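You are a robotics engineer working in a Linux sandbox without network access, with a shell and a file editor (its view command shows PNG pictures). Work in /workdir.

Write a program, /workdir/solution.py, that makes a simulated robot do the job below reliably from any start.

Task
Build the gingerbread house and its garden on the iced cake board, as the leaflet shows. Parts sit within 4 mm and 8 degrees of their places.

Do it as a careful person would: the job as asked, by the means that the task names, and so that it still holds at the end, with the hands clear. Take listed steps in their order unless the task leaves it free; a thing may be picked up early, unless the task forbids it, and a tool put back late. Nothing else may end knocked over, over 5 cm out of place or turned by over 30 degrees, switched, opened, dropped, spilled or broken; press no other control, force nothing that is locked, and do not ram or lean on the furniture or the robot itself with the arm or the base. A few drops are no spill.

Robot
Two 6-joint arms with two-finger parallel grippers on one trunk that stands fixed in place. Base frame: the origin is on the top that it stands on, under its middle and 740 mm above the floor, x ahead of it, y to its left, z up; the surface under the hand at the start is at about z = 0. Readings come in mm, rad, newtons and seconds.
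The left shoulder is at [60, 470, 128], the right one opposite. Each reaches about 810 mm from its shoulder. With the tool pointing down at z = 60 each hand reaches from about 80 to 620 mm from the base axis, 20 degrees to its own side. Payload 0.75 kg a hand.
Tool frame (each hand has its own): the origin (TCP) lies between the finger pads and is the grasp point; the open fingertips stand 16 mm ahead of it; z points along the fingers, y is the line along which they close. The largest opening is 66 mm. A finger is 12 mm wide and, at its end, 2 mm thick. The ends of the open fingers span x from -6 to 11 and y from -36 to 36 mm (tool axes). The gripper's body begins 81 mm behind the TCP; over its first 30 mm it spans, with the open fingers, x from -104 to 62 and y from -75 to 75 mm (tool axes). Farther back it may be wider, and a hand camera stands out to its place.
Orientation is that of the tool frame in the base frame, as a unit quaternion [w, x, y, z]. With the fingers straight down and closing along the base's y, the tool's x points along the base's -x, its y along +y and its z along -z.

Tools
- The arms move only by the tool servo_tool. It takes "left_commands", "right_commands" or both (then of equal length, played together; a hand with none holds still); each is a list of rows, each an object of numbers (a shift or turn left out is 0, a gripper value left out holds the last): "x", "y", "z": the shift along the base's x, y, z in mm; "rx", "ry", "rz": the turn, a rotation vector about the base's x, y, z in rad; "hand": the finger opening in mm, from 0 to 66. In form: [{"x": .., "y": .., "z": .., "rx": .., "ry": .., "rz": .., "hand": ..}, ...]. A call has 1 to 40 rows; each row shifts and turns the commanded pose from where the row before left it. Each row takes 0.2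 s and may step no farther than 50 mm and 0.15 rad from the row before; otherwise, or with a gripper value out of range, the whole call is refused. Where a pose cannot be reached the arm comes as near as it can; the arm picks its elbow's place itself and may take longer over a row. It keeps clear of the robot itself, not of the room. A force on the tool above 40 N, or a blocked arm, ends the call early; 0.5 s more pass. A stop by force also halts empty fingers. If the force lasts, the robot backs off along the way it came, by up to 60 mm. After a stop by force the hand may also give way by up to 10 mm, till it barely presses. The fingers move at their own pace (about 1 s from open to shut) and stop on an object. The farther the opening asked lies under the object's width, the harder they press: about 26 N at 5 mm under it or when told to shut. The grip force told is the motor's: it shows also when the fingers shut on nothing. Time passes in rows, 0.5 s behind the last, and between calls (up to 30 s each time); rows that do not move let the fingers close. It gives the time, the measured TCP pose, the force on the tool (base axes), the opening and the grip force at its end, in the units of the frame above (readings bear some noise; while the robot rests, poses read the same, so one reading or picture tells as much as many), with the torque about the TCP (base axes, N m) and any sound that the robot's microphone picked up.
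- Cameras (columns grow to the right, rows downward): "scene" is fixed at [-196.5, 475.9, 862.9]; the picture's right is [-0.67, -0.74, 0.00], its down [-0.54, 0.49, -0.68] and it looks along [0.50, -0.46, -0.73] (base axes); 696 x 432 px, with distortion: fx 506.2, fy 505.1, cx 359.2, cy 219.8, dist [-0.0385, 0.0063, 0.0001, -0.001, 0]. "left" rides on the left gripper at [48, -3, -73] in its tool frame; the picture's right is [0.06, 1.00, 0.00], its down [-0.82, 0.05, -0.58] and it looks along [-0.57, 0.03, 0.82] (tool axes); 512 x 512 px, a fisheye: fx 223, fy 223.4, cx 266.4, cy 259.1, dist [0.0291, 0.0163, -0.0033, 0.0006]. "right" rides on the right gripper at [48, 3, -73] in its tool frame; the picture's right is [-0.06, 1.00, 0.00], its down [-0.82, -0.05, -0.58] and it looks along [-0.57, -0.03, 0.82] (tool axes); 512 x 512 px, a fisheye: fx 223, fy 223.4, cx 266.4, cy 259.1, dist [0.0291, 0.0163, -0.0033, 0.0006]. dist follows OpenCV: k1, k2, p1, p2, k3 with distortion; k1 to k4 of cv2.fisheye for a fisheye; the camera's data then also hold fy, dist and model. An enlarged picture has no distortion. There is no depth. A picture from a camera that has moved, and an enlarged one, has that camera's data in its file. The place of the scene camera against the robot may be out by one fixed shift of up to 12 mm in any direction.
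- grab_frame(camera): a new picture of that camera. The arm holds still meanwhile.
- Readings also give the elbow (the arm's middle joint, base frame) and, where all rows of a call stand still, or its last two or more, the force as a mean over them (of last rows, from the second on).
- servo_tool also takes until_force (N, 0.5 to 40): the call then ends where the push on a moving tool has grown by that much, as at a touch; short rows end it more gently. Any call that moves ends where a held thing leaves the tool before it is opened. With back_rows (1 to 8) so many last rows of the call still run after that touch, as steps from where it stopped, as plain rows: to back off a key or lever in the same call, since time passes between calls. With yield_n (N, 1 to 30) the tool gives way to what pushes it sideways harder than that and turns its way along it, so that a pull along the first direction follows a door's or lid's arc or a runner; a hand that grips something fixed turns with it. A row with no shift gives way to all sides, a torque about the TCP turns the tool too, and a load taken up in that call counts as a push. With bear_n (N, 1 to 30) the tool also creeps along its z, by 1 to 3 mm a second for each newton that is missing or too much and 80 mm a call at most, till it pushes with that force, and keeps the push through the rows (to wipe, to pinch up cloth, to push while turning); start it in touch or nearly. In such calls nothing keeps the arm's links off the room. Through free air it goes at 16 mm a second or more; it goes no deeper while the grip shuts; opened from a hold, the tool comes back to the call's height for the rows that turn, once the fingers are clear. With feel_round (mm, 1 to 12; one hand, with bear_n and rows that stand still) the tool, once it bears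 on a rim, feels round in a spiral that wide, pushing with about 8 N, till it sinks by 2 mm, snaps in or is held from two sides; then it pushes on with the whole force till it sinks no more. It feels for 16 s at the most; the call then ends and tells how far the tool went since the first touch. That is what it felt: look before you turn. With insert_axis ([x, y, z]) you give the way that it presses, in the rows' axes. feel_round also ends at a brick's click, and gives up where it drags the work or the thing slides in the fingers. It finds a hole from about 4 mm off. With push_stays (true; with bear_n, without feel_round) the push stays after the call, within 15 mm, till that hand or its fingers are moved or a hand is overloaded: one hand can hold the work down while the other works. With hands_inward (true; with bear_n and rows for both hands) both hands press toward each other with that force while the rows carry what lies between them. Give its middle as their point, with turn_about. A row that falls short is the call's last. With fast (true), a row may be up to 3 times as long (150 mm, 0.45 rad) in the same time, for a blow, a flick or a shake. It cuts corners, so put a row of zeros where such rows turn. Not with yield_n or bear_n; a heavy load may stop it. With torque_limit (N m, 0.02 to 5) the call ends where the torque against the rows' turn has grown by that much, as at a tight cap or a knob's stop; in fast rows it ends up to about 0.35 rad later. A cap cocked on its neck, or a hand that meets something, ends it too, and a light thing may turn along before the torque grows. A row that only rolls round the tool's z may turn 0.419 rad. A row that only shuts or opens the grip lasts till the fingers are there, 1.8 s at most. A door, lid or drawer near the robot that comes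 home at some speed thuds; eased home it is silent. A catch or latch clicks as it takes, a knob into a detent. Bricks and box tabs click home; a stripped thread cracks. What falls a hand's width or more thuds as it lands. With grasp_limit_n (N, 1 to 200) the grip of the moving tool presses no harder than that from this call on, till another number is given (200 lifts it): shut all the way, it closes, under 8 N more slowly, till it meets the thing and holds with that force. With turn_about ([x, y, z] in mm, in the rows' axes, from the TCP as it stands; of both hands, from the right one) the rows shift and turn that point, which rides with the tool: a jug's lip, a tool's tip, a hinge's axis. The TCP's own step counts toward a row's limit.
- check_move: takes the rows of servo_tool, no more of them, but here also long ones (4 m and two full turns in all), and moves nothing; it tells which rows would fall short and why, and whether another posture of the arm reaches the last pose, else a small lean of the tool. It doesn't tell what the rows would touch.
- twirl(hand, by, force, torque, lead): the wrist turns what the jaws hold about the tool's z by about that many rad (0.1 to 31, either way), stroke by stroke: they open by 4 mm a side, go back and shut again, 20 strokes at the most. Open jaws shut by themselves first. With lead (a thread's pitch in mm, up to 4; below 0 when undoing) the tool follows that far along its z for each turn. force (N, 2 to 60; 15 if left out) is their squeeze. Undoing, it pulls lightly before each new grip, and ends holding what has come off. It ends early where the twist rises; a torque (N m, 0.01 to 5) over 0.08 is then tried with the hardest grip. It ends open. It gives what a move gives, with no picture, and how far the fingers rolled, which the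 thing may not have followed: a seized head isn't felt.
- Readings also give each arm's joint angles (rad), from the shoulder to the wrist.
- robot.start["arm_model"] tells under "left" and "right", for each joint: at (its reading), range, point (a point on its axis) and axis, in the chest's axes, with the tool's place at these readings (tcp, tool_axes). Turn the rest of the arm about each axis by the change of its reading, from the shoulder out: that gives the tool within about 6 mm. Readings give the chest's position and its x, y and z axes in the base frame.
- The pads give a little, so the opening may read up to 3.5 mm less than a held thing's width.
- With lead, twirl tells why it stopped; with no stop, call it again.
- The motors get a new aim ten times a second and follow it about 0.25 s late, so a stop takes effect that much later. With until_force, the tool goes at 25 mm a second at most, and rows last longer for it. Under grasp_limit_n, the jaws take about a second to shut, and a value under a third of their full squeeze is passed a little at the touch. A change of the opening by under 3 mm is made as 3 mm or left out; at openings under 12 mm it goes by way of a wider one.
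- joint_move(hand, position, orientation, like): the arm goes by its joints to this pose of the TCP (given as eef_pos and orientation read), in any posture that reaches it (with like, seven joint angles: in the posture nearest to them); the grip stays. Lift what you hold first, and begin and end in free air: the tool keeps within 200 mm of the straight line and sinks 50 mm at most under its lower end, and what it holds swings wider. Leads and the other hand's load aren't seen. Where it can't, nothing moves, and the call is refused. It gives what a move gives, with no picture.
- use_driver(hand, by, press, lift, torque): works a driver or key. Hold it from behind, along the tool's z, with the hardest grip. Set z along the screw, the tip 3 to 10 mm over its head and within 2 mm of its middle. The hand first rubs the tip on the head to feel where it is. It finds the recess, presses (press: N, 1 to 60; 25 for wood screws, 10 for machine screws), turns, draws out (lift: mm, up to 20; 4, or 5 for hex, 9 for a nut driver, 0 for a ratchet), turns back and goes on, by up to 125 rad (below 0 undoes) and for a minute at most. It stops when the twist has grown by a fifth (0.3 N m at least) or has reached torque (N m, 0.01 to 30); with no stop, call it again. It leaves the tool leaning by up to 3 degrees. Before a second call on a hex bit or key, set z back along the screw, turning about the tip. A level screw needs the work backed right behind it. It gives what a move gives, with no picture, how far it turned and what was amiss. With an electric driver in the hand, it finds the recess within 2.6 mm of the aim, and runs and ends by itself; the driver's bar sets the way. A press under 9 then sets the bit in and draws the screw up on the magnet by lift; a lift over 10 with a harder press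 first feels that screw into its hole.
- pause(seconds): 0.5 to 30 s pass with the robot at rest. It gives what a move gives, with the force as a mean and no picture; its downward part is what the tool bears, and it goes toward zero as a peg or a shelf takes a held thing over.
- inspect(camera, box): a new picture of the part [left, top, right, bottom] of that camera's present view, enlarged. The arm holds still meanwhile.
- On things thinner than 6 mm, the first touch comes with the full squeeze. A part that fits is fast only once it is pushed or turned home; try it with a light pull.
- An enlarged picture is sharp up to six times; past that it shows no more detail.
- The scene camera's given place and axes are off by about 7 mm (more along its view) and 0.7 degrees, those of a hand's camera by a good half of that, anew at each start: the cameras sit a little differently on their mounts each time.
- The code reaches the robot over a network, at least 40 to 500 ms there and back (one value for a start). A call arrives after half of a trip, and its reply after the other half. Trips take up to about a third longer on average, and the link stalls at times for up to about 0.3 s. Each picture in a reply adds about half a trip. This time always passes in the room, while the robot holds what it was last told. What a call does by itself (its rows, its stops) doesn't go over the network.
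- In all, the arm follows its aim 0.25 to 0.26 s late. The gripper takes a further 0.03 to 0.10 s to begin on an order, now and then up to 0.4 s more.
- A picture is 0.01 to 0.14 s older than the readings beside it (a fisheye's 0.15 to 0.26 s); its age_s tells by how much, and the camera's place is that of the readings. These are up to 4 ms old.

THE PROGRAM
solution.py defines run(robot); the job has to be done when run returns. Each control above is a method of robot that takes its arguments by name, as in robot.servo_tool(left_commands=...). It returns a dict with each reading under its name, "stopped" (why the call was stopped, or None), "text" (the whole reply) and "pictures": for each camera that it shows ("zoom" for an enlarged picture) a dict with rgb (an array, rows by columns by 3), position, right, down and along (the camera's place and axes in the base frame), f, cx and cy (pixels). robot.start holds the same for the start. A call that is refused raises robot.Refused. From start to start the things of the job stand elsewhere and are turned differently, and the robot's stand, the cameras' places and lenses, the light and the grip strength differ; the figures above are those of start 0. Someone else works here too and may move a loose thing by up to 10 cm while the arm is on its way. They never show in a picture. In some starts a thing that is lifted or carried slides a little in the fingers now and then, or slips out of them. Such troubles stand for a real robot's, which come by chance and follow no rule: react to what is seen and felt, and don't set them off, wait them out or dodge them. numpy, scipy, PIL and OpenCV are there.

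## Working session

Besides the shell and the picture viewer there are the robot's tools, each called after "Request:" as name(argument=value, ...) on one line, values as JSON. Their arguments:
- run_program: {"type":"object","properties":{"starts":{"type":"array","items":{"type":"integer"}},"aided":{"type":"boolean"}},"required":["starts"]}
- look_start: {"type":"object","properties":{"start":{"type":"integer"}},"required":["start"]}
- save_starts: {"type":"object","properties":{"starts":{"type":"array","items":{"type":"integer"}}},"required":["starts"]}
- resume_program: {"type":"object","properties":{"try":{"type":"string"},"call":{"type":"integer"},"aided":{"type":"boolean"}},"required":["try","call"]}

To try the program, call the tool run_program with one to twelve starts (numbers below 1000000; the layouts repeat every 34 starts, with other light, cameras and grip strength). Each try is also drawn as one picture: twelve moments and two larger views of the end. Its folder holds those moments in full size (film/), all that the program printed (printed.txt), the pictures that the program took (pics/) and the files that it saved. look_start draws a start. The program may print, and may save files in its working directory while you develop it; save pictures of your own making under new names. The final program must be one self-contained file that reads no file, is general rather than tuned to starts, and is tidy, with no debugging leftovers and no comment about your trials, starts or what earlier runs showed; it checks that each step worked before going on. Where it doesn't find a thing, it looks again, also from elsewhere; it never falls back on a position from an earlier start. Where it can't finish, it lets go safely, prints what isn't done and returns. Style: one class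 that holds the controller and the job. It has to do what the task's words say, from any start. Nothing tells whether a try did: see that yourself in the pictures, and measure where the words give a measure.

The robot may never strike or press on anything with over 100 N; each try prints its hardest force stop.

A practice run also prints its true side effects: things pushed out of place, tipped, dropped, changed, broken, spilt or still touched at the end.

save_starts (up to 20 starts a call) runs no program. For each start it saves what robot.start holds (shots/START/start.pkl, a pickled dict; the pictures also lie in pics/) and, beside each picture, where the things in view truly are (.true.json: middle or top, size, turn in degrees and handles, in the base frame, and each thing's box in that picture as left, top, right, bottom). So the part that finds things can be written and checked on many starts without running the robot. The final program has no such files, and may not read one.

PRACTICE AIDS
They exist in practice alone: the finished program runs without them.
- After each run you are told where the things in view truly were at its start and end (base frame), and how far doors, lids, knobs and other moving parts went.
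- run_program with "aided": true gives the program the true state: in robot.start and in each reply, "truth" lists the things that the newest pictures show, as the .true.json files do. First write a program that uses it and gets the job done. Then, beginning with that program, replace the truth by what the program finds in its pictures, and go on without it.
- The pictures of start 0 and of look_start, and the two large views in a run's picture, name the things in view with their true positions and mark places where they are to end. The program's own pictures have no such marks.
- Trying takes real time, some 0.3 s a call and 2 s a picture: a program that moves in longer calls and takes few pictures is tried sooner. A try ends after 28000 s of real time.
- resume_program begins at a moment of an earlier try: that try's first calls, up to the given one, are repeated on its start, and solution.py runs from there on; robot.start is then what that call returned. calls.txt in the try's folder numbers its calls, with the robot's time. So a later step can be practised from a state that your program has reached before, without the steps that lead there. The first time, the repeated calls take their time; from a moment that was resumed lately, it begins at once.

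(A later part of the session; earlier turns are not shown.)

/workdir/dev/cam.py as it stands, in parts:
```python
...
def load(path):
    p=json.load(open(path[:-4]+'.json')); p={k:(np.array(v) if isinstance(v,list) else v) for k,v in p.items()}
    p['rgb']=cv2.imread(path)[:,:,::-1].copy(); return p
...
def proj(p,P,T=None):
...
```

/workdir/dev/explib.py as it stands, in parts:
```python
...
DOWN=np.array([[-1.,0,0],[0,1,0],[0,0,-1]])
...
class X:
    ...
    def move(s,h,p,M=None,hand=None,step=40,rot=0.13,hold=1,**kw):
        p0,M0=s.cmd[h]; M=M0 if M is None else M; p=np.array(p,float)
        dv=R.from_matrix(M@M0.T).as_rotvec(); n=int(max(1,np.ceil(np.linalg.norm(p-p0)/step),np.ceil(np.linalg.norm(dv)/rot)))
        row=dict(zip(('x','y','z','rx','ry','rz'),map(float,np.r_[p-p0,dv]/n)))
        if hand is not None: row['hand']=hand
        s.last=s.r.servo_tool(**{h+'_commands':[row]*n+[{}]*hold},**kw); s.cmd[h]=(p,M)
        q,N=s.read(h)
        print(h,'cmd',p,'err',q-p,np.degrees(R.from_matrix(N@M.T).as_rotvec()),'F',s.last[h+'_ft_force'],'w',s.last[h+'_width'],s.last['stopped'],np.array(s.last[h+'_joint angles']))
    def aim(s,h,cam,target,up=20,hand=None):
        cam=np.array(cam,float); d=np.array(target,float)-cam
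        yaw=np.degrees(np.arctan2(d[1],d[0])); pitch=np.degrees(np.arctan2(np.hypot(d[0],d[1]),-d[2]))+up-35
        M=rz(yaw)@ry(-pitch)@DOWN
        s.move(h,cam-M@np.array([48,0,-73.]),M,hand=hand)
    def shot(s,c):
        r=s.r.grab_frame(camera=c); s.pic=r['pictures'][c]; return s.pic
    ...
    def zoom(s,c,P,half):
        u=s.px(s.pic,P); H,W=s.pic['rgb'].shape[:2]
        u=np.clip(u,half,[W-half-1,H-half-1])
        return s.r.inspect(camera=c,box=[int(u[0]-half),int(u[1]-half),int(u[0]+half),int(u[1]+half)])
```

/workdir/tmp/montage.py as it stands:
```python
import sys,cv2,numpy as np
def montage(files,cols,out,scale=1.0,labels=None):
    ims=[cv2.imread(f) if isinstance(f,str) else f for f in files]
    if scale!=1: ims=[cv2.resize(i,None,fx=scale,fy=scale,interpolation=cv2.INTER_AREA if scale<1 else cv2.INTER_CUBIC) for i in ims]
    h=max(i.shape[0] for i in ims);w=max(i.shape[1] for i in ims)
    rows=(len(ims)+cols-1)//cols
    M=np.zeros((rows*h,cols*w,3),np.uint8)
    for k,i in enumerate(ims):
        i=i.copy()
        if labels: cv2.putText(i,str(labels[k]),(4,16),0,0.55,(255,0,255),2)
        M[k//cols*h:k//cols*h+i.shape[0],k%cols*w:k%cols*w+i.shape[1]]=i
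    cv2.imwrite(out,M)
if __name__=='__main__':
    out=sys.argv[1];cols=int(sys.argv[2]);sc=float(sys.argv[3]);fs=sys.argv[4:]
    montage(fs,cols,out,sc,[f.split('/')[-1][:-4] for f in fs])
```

View /workdir/tmp/a.png

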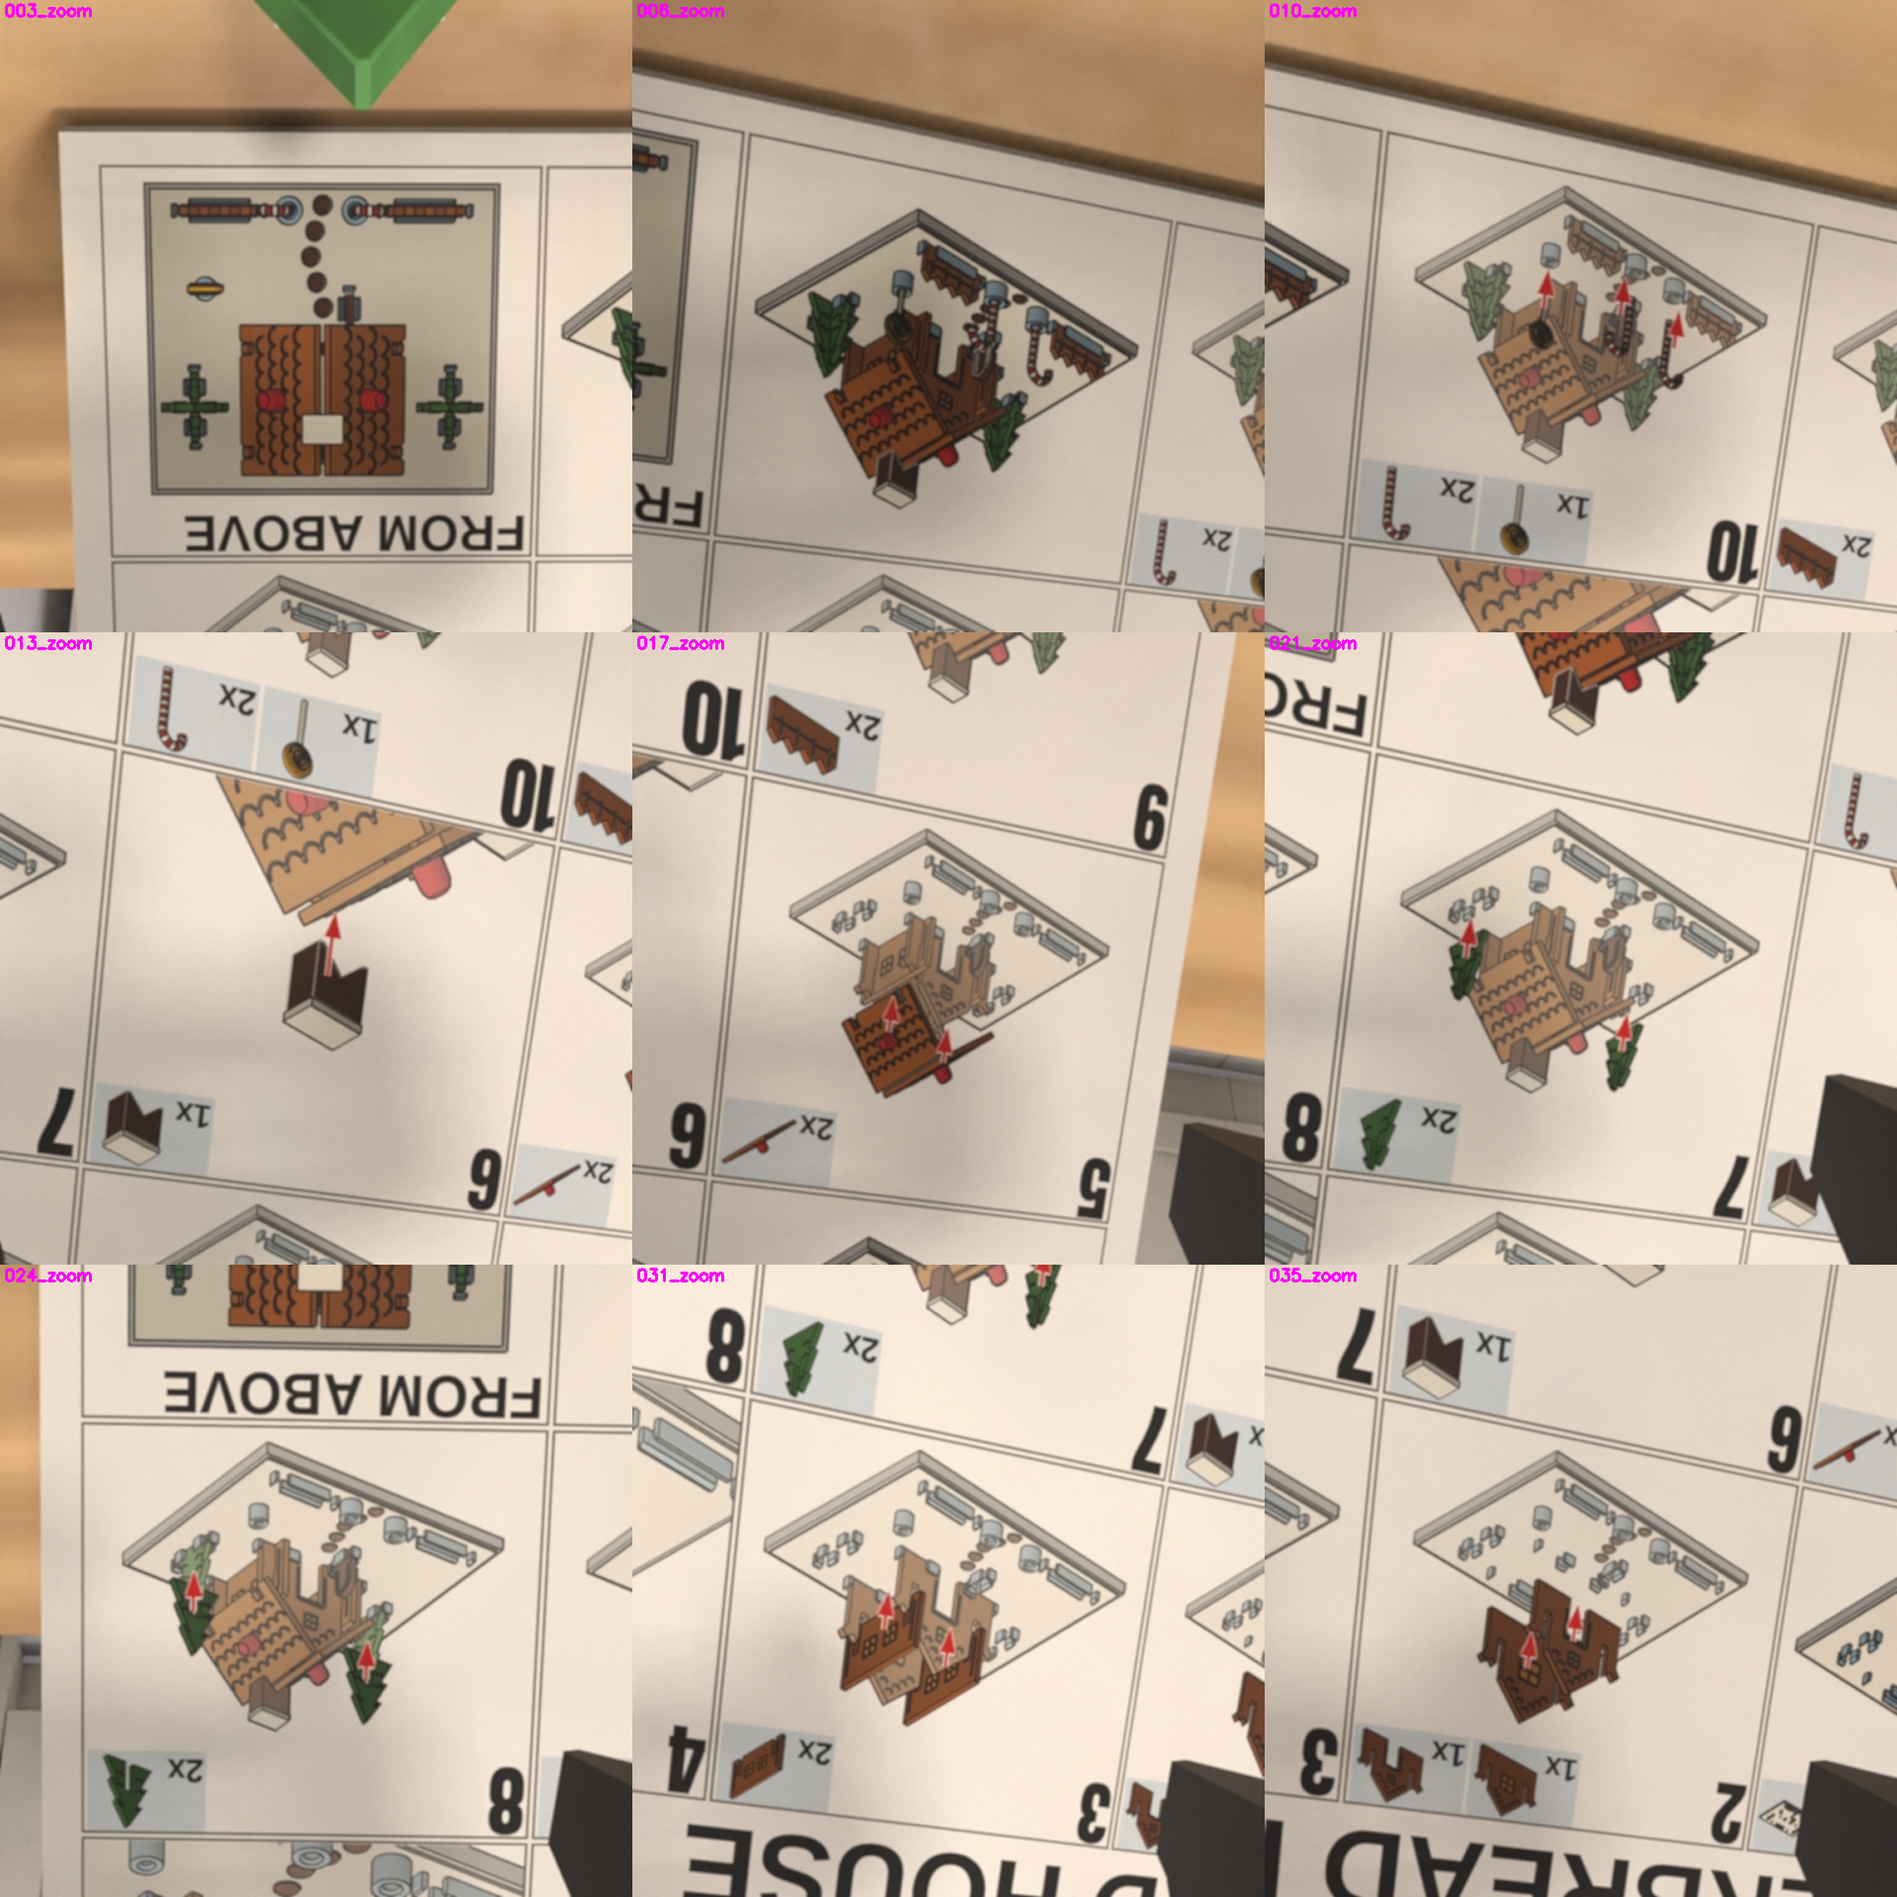

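```bash
cd /workdir; cat dev/explib.py - > solution.py <<'E'
def run(robot):
    x=X(robot); n=np.array([-0.857,0,0.514])
    P=np.array([511,-258,46.])
    x.aim('right',P+n*170+[0,0,40],P); x.shot('right'); x.zoom('right',P,60)
    x.move('right',[330,-300,300],DOWN)
    B=np.array([264,-55,12.])
    for cam in ([230,-75,260],[330,-260,170],[150,-200,150],[260,-300,130]):
        x.aim('right',cam,B,up=22); x.shot('right')
        x.zoom('right',B,130)
        for d in ([60,50,0],[-60,50,0],[60,-50,0],[-60,-50,0]): x.zoom('right',B+d,60)
        x.move('right',x.cmd['right'][0]*[1,1,0]+[0,0,230],None)
    x.move('right',[330,-300,300],DOWN)
    for cam in ([260,170,170],[130,120,150]):
        x.aim('left',cam+np.array([0,0,120]),B+[0,0,120],up=22)
        x.aim('left',cam,B,up=22); x.shot('left')
        x.zoom('left',B,130)
        for d in ([60,50,0],[-60,50,0],[60,-50,0],[-60,-50,0]): x.zoom('left',B+d,60)
        x.move('left',x.cmd['left'][0]*[1,1,0]+[0,0,230],None)
    x.move('left',[330,300,300],DOWN)
    for cam,P,h in (([250,342,150],[425,342,64],85),([250,198,150],[425,198,64],85),([230,342,120],[360,342,40],100),([235,342,200],[245,342,15],90),([130,300,130],[245,342,15],85)):
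        x.aim('left',cam,P,up=10); x.shot('left'); x.zoom('left',P,h)
    x.move('left',[330,300,300],DOWN)
    for cam,P,h in (([250,-342,130],[363,-342,41],65),([310,-380,150],[427,-340,46],65),([180,-353,110],[288,-353,27],65),([250,-435,130],[366,-435,46],70),([180,-400,130],[290,-445,40],60),([130,-300,120],[225,-255,30],75)):
        x.aim('right',cam,P,up=10); x.shot('right'); x.zoom('right',P,h)
    x.move('right',[330,-300,300],DOWN)
E
```

```text
(no output)
```

Request:
run_program(starts=[0], aided=true)

```text
start 0: the program ran to its end; ended at 98 s after 91 calls; force stops 1, the hardest at 45 N; side effects: house lolly broken; picture: runs/005_start0/film.png
truly, at the start (base frame, mm): iced cake board middle [264.0, -55.0, 15.0], turned -174.0 degrees; doorway gable middle [425.0, 342.0, 64.0], turned -90.0 degrees; gingerbread wall middle [360.0, 342.0, 40.0], turned -90.0 degrees; gingerbread roof middle [245.0, 342.0, 22.0], turned -90.0 degrees; window gable middle [425.0, 198.0, 64.0], turned -90.0 degrees; gingerbread wall middle [360.0, 198.0, 40.0], turned -90.0 degrees; gingerbread roof middle [202.0, 189.0, 22.0], turned -134.0 degrees; split-top tree biscuit middle [359.0, -252.0, 41.0], turned -88.0 degrees; pointed tree biscuit middle [424.0, -250.0, 46.0], turned -88.0 degrees; gingerbread fence middle [285.0, -258.0, 27.0], turned -88.0 degrees; candy cane middle [366.0, -443.0, 46.0], turned -88.0 degrees; split-top tree biscuit middle [363.0, -342.0, 41.0], turned -88.0 degrees; pointed tree biscuit middle [427.0, -340.0, 46.0], turned -88.0 degrees; gingerbread fence middle [288.0, -353.0, 27.0], turned -88.0 degrees; candy cane middle [431.0, -441.0, 46.0], turned -88.0 degrees; chocolate door biscuit middle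 [214.0, -257.0, 32.0], turned -88.0 degrees
truly, at the end (base frame, mm): iced cake board middle [264.0, -55.0, 15.0], turned -174.0 degrees; doorway gable middle [425.0, 342.0, 64.0], turned -90.0 degrees; gingerbread wall middle [360.0, 342.0, 40.0], turned -90.0 degrees; gingerbread roof middle [245.0, 342.0, 22.0], turned -90.0 degrees; window gable middle [425.0, 198.0, 64.0], turned -90.0 degrees; gingerbread wall middle [360.0, 198.0, 40.0], turned -90.0 degrees; gingerbread roof middle [202.0, 189.0, 22.0], turned -134.0 degrees; split-top tree biscuit middle [353.0, -234.0, 26.0], turned -80.0 degrees; pointed tree biscuit middle [437.0, -229.0, 12.0], turned -66.0 degrees; gingerbread fence middle [254.0, -254.0, 27.0], turned -82.0 degrees; candy cane middle [350.0, -431.0, 46.0], turned -111.0 degrees; split-top tree biscuit middle [354.0, -328.0, 45.0], turned -82.0 degrees; pointed tree biscuit middle [453.0, -305.0, 9.0], turned -68.0 degrees; gingerbread fence middle [268.0, -346.0, 27.0], turned -81.0 degrees; candy cane middle [394.0, -427.0, 14.0], turned -23.0 degrees; chocolate door biscuit middle [184.0, -260.0, 32.0], turned -82.0 degrees
e [ 1.46 -0.04  0.    2.14 -0.91  0.49  1.25]
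left cmd [182.01  52.08 230.  ] err [ -0.71   0.32 -15.2 ] [ 1.84 -0.06  0.24] F [1.4, -0.8, -7.9] w 66.1 None [ 1.46 -0.13  0.    1.94 -0.58  0.73  0.85]
left cmd [330. 300. 300.] err [-2.2  0.   2.3] [ 0.34 -0.57  0.  ] F [-9.5, 5.8, -9.2] w 66.1 None [ 0.57 -0.12  0.    1.46 -0.01  1.8   0.57]
left cmd [333.16 342.   123.23] err [-1.96  1.2  -0.53] [0.68 0.18 0.48] F [7.7, -7.0, 1.0] w 66.1 None [ 0.72 -0.41  0.    2.5  -0.75  0.67  1.24]
left cmd [333.16 198.   123.23] err [-3.06  4.8   1.27] [ 0.4  -0.69 -0.1 ] F [-3.4, 9.8, -1.7] w 66.1 None [ 1.08 -0.05  0.    2.15 -0.83  0.87  1.57]
left cmd [310.25 342.    85.47] err [-2.15  1.5   0.73] [ 0.83 -0.32  0.01] F [7.1, -9.7, -1.6] w 66.1 None [ 0.75 -0.38  0.    2.57 -0.72  0.62  1.28]
left cmd [252.3  342.   114.36] err [-4.3   2.    3.24] [ 0.32 -0.59 -0.18] F [-9.1, 3.3, -3.0] w 66.1 None [ 0.45 -0.13  0.    2.15  0.15  1.47  0.41]
left cmd [197.32 324.59  80.04] err [-1.92 -0.39  3.56] [ 0.31 -0.66  0.28] F [5.0, -6.6, 0.0] w 66.1 None [ 1.22 -0.43  0.    2.55 -0.45  1.07  1.8 ]
left cmd [330. 300. 300.] err [-2.   0.9  0.8] [ 0.46 -0.57  0.34] F [-9.6, 5.9, -10.2] w 66.1 None [ 0.57 -0.12  0.    1.46 -0.01  1.79  0.57]
right cmd [ 325.74 -342.     86.45] err [-0.44 -1.8   2.75] [ 0.14 -0.41 -0.08] F [1.7, 0.7, 4.8] w 66.1 None [ 0.63 -0.31  0.    2.47 -0.46  0.65  0.95]
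right cmd [ 380.31 -355.96  104.04] err [-3.51 -1.34  1.16] [ 0.2  -0.57  0.36] F [-9.1, -3.0, -3.0] w 66.1 None [ 0.34 -0.23  0.    2.32 -0.01  0.61  0.01]
right cmd [ 256.25 -353.     67.35] err [-0.75 -2.    0.85] [-0.36 -0.31  0.03] F [8.8, 6.2, -2.2] w 66.1 None [ 0.85 -0.49  0.    2.69 -0.58  0.7   1.25]
right cmd [ 327.44 -435.     89.55] err [-5.24 -1.4   0.45] [-0.06  0.24  0.22] F [-8.4, -0.2, -0.6] w 66.1 None [ 0.2  -0.48  0.    2.6  -0.19  0.53  0.33]
right cmd [ 250.85 -428.99   87.9 ] err [16.95 -1.31 19.3 ] [-3.23 -4.31  5.41] F [34.0, -4.4, 15.9] w 66.1 None [ 0.63 -0.69  0.    2.68 -0.61  0.89  1.25]
right cmd [ 196.78 -268.37   73.39] err [  67.52 -156.33   33.21] [ -1.67  -9.07 -39.83] F [1.6, 1.9, 0.5] w 66.1 stopped in row 2 (right hand): the force on the tool passed its limit at 45 N (the readings are from after the stop); the commanded pose is now the measured one [ 0.67 -0.69  0.    2.68 -0.62  0.91  1.25]
right cmd [ 330. -300.  300.] err [  68.4 -156.5   30.5] [-21.43  -7.26 -33.95] F [-10.9, -2.8, -9.7] w 66.1 None [ 0.26  0.01  0.    1.27 -0.41  1.93  0.73]
```

```bash
cd /workdir; ls runs/005_start0/pics/*.png | xargs -n1 basename | tr '\n' ' '; python3 tmp/montage.py tmp/a.png 5 0.78 $(ls runs/005_start0/pics/*zoom.png | sed -n '2,16p')
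```

```text
000_left.png 000_right.png 000_scene.png 002_right.png 003_zoom.png 007_right.png 008_zoom.png 009_zoom.png 010_zoom.png 011_zoom.png 012_zoom.png 017_right.png 018_zoom.png 019_zoom.png 020_zoom.png 021_zoom.png 022_zoom.png 026_right.png 027_zoom.png 028_zoom.png 029_zoom.png 030_zoom.png 031_zoom.png 035_right.png 036_zoom.png 037_zoom.png 038_zoom.png 039_zoom.png 040_zoom.png 047_left.png 048_zoom.png 049_zoom.png 050_zoom.png 051_zoom.png 052_zoom.png 057_left.png 058_zoom.png 059_zoom.png 060_zoom.png 061_zoom.png 062_zoom.png 068_left.png 069_zoom.png 071_left.png 072_zoom.png 075_left.png 076_zoom.png 078_left.png 079_zoom.png 082_left.png 083_zoom.png 087_right.png 088_zoom.png 090_right.png 091_zoom.png 094_right.png 095_zoom.png 097_right.png 098_zoom.png 101_right.png 102_zoom.png 104_right.png 105_zoom.png 
```

View /workdir/tmp/a.png

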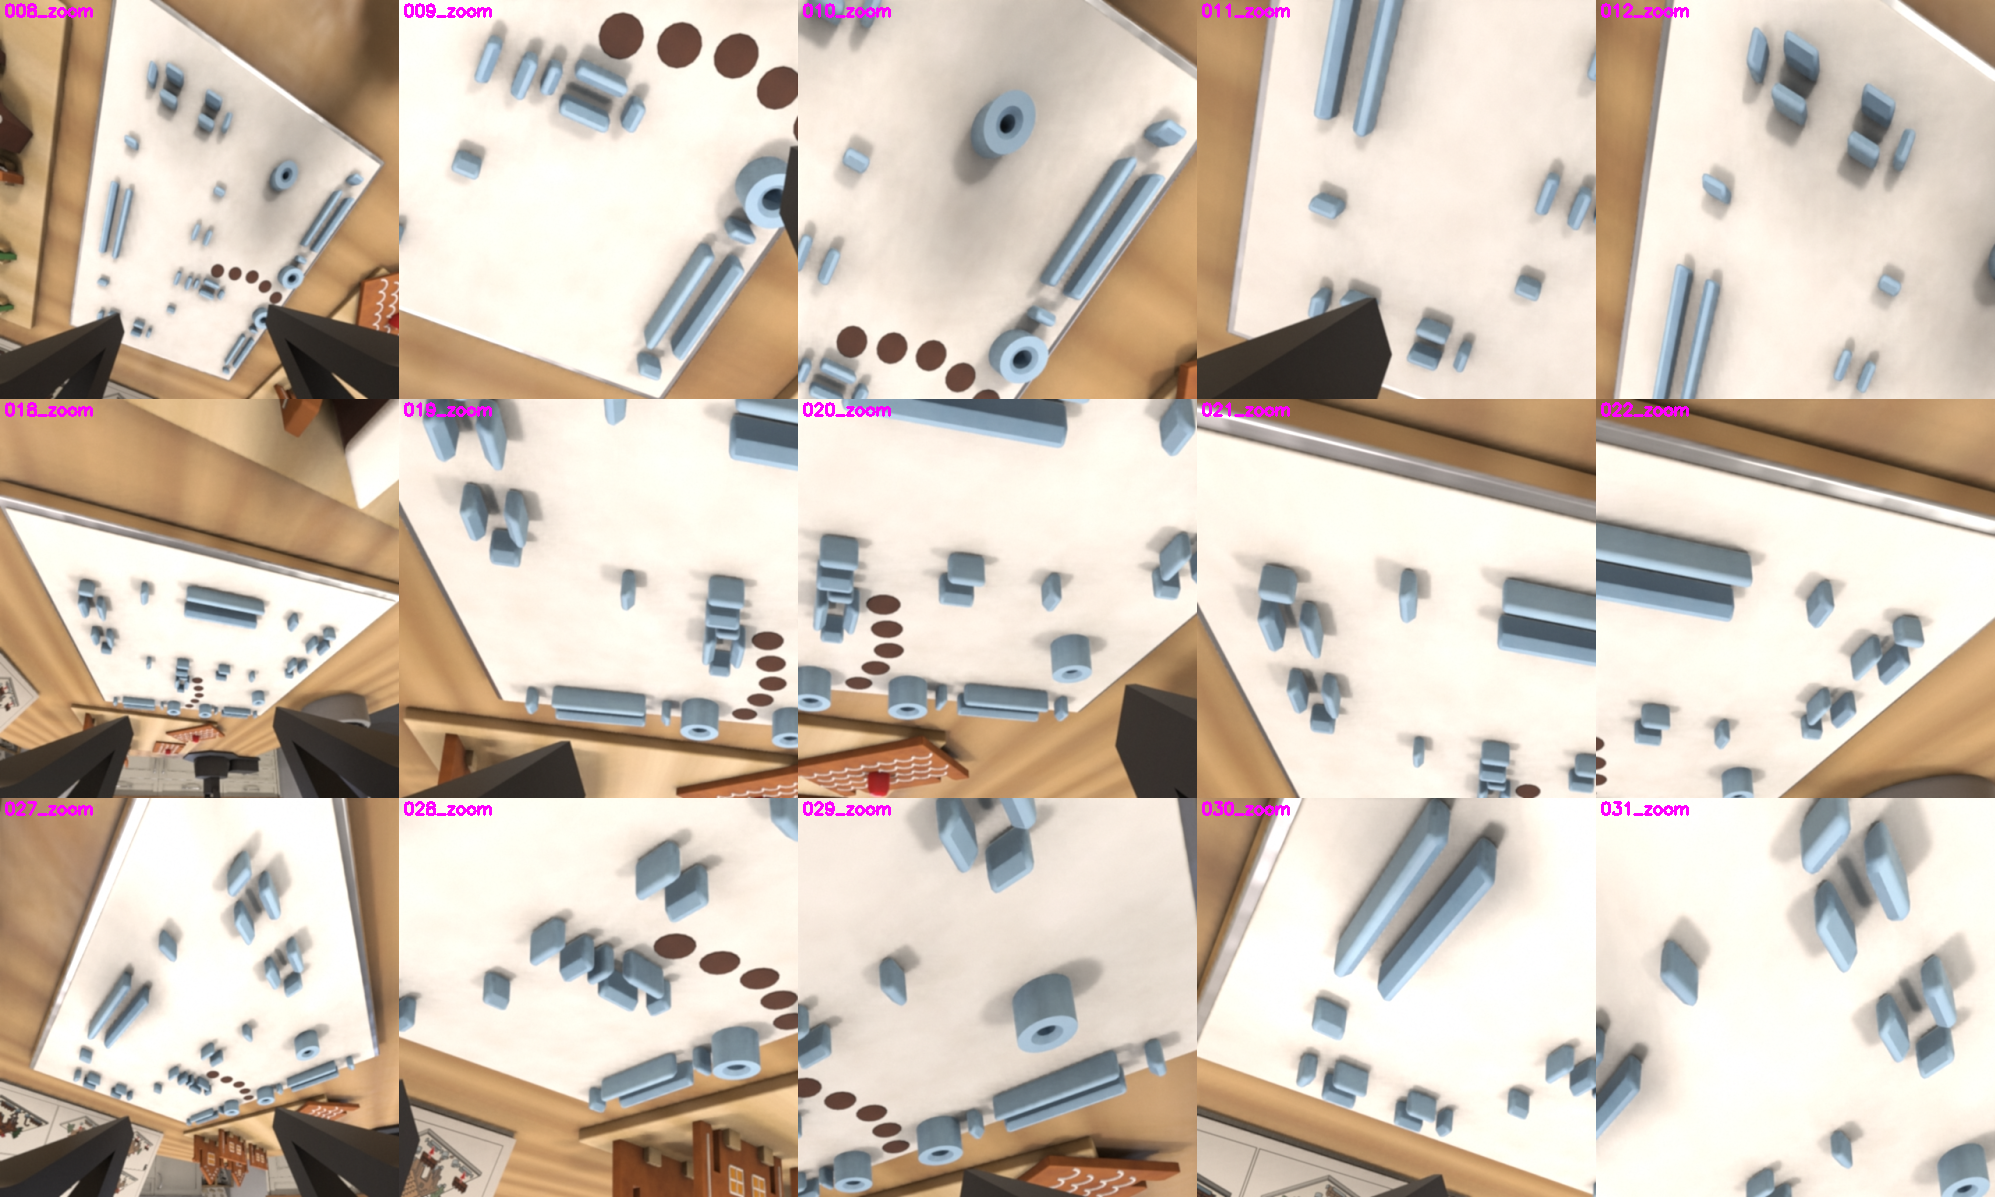

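```bash
cd /workdir; python3 - <<'E'
import sys; sys.path.insert(0,'tmp')
from montage import *
fs=[f'runs/005_start0/pics/{k:03d}_zoom.png' for k in (3,69,72,76,79,83,88,91,95,98,102,105)]
montage([cv2.imread(f)[::-1,::-1].copy() for f in fs],4,'tmp/a.png',1,[f[-12:-9] for f in fs])
E
```

```text
(no output)
```

View /workdir/tmp/a.png

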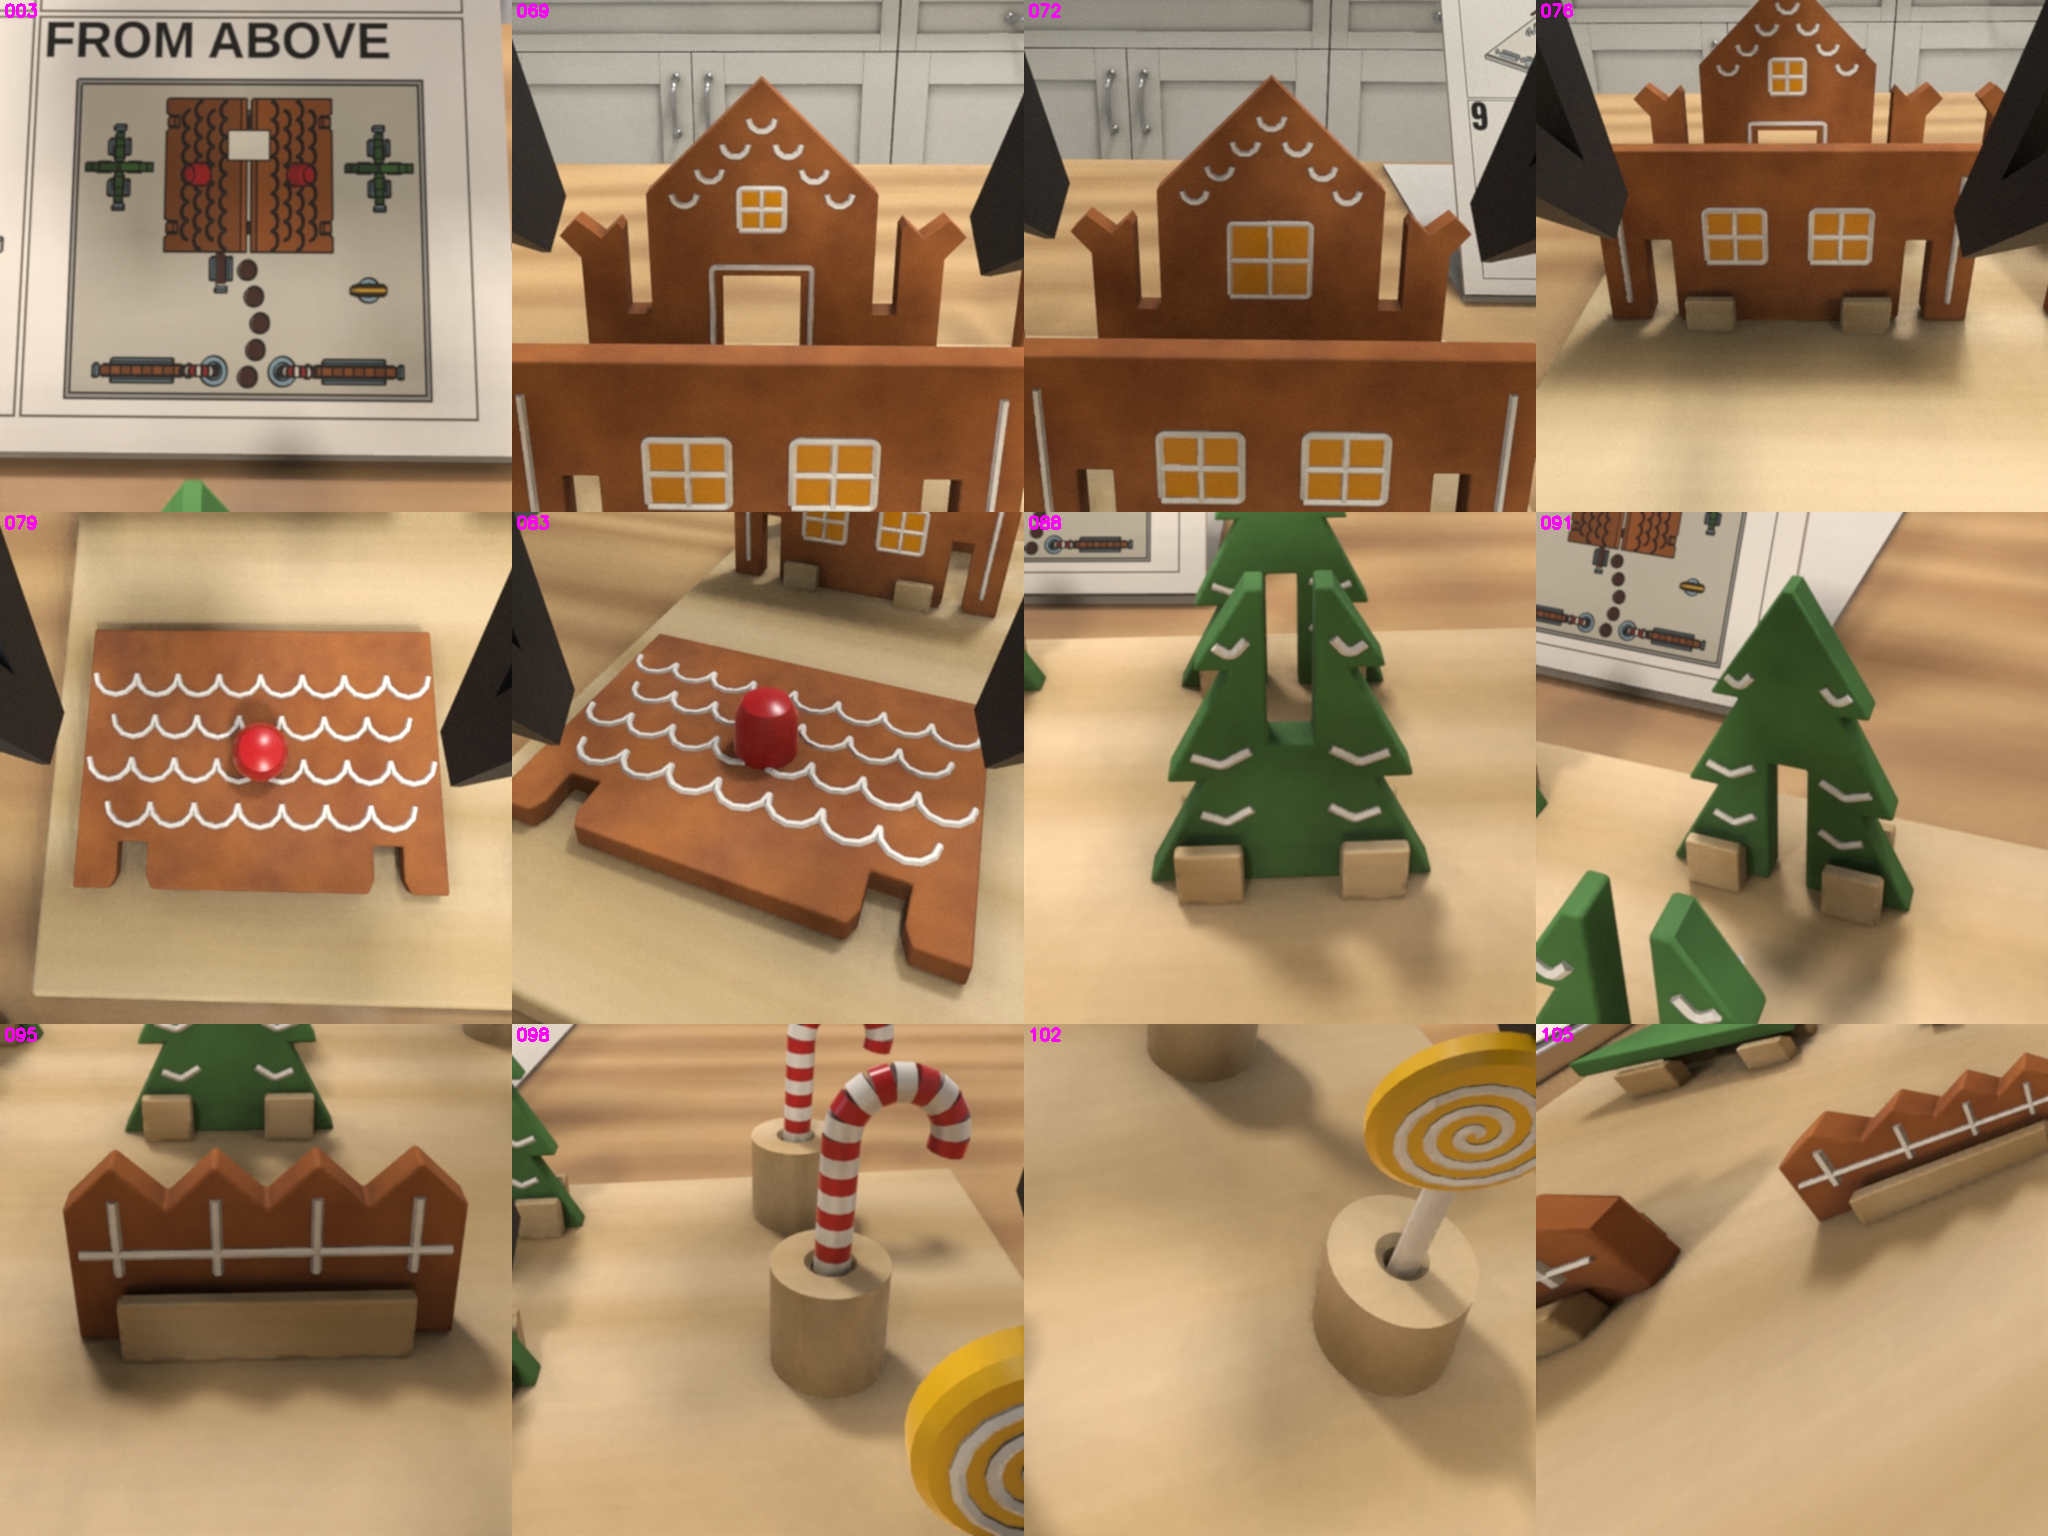

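```bash
cd /workdir; cat >> dev/cam.py <<'E'
def rectify(p,O,ex,ey,xr,yr,s,T=None,grid=10,H=None):
    xs=np.arange(xr[0],xr[1],1/s); ys=np.arange(yr[1],yr[0],-1/s); X,Y=np.meshgrid(xs,ys)
    if H is None: uv=proj(p,np.array(O)+X[...,None]*np.array(ex)+Y[...,None]*np.array(ey),T)
    else: uv=cv2.perspectiveTransform(np.stack([X,Y],-1),H)
    uv=uv.astype(np.float32)
    im=cv2.remap(p['rgb'][:,:,::-1].copy(),uv[...,0],uv[...,1],cv2.INTER_CUBIC); ov=im.copy()
    if grid:
        for x in range(int(np.ceil(xr[0]/grid))*grid,int(xr[1]),grid):
            u=int(round((x-xr[0])*s)); cv2.line(ov,(u,0),(u,im.shape[0]),(255,0,0) if x%50 else (255,0,255),1); cv2.putText(im,str(x),(u-10,12),0,0.4,(200,0,0),1);cv2.putText(ov,str(x),(u-10,12),0,0.4,(200,0,0),1)
        for y in range(int(np.ceil(yr[0]/grid))*grid,int(yr[1]),grid):
            v=int(round((yr[1]-y)*s)); cv2.line(ov,(0,v),(im.shape[1],v),(255,0,0) if y%50 else (255,0,255),1); cv2.putText(im,str(y),(0,v+4),0,0.4,(200,0,0),1);cv2.putText(ov,str(y),(0,v+4),0,0.4,(200,0,0),1)
    return cv2.addWeighted(im,0.65,ov,0.35,0)
E
cd dev; python3 - <<'E'
from cam import *
p=load('../runs/005_start0/pics/003_zoom.png')
g=cv2.cvtColor(p['rgb'],cv2.COLOR_RGB2GRAY)
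c=np.array([[77,78],[423,79],[433,402],[63,399]],float); c=511-c
# refine outer edges: darkest line fit
from scipy.ndimage import map_coordinates as mc
L=[]
for i in range(4):
    a,b=c[i],c[(i+1)%4]; d=(b-a)/np.linalg.norm(b-a); n=np.array([d[1],-d[0]])
    if n@(a-c.mean(0))<0: n=-n
    pts=[]
    for t in np.linspace(.1,.9,40):
        s=np.arange(-6,6,.1); q=a+t*(b-a)+s[:,None]*n; v=mc(g.astype(float),[q[:,1],q[:,0]],order=3)
        k=np.argmax(np.gradient(v)); pts.append(q[k]-n*1.0)
    v=cv2.fitLine(np.array(pts,np.float32),cv2.DIST_HUBER,0,.01,.01).ravel(); L.append(np.cross([v[2],v[3],1],[v[2]+v[0],v[3]+v[1],1]))
c=np.array([(lambda x:x[:2]/x[2])(np.cross(L[i-1],L[i])) for i in range(4)]); print(c)
H=cv2.getPerspectiveTransform(np.float32([[-138,118],[138,118],[138,-118],[-138,-118]]),np.float32(c))
cv2.imwrite('../tmp/a.png',rectify(p,0,0,0,(-145,145),(-125,125),5,H=H))
E
```

```text
[[433.88015773 432.52692634]
 [ 89.28891305 430.83383581]
 [ 79.65874536 110.04371899]
 [447.47238363 113.5432048 ]]
```

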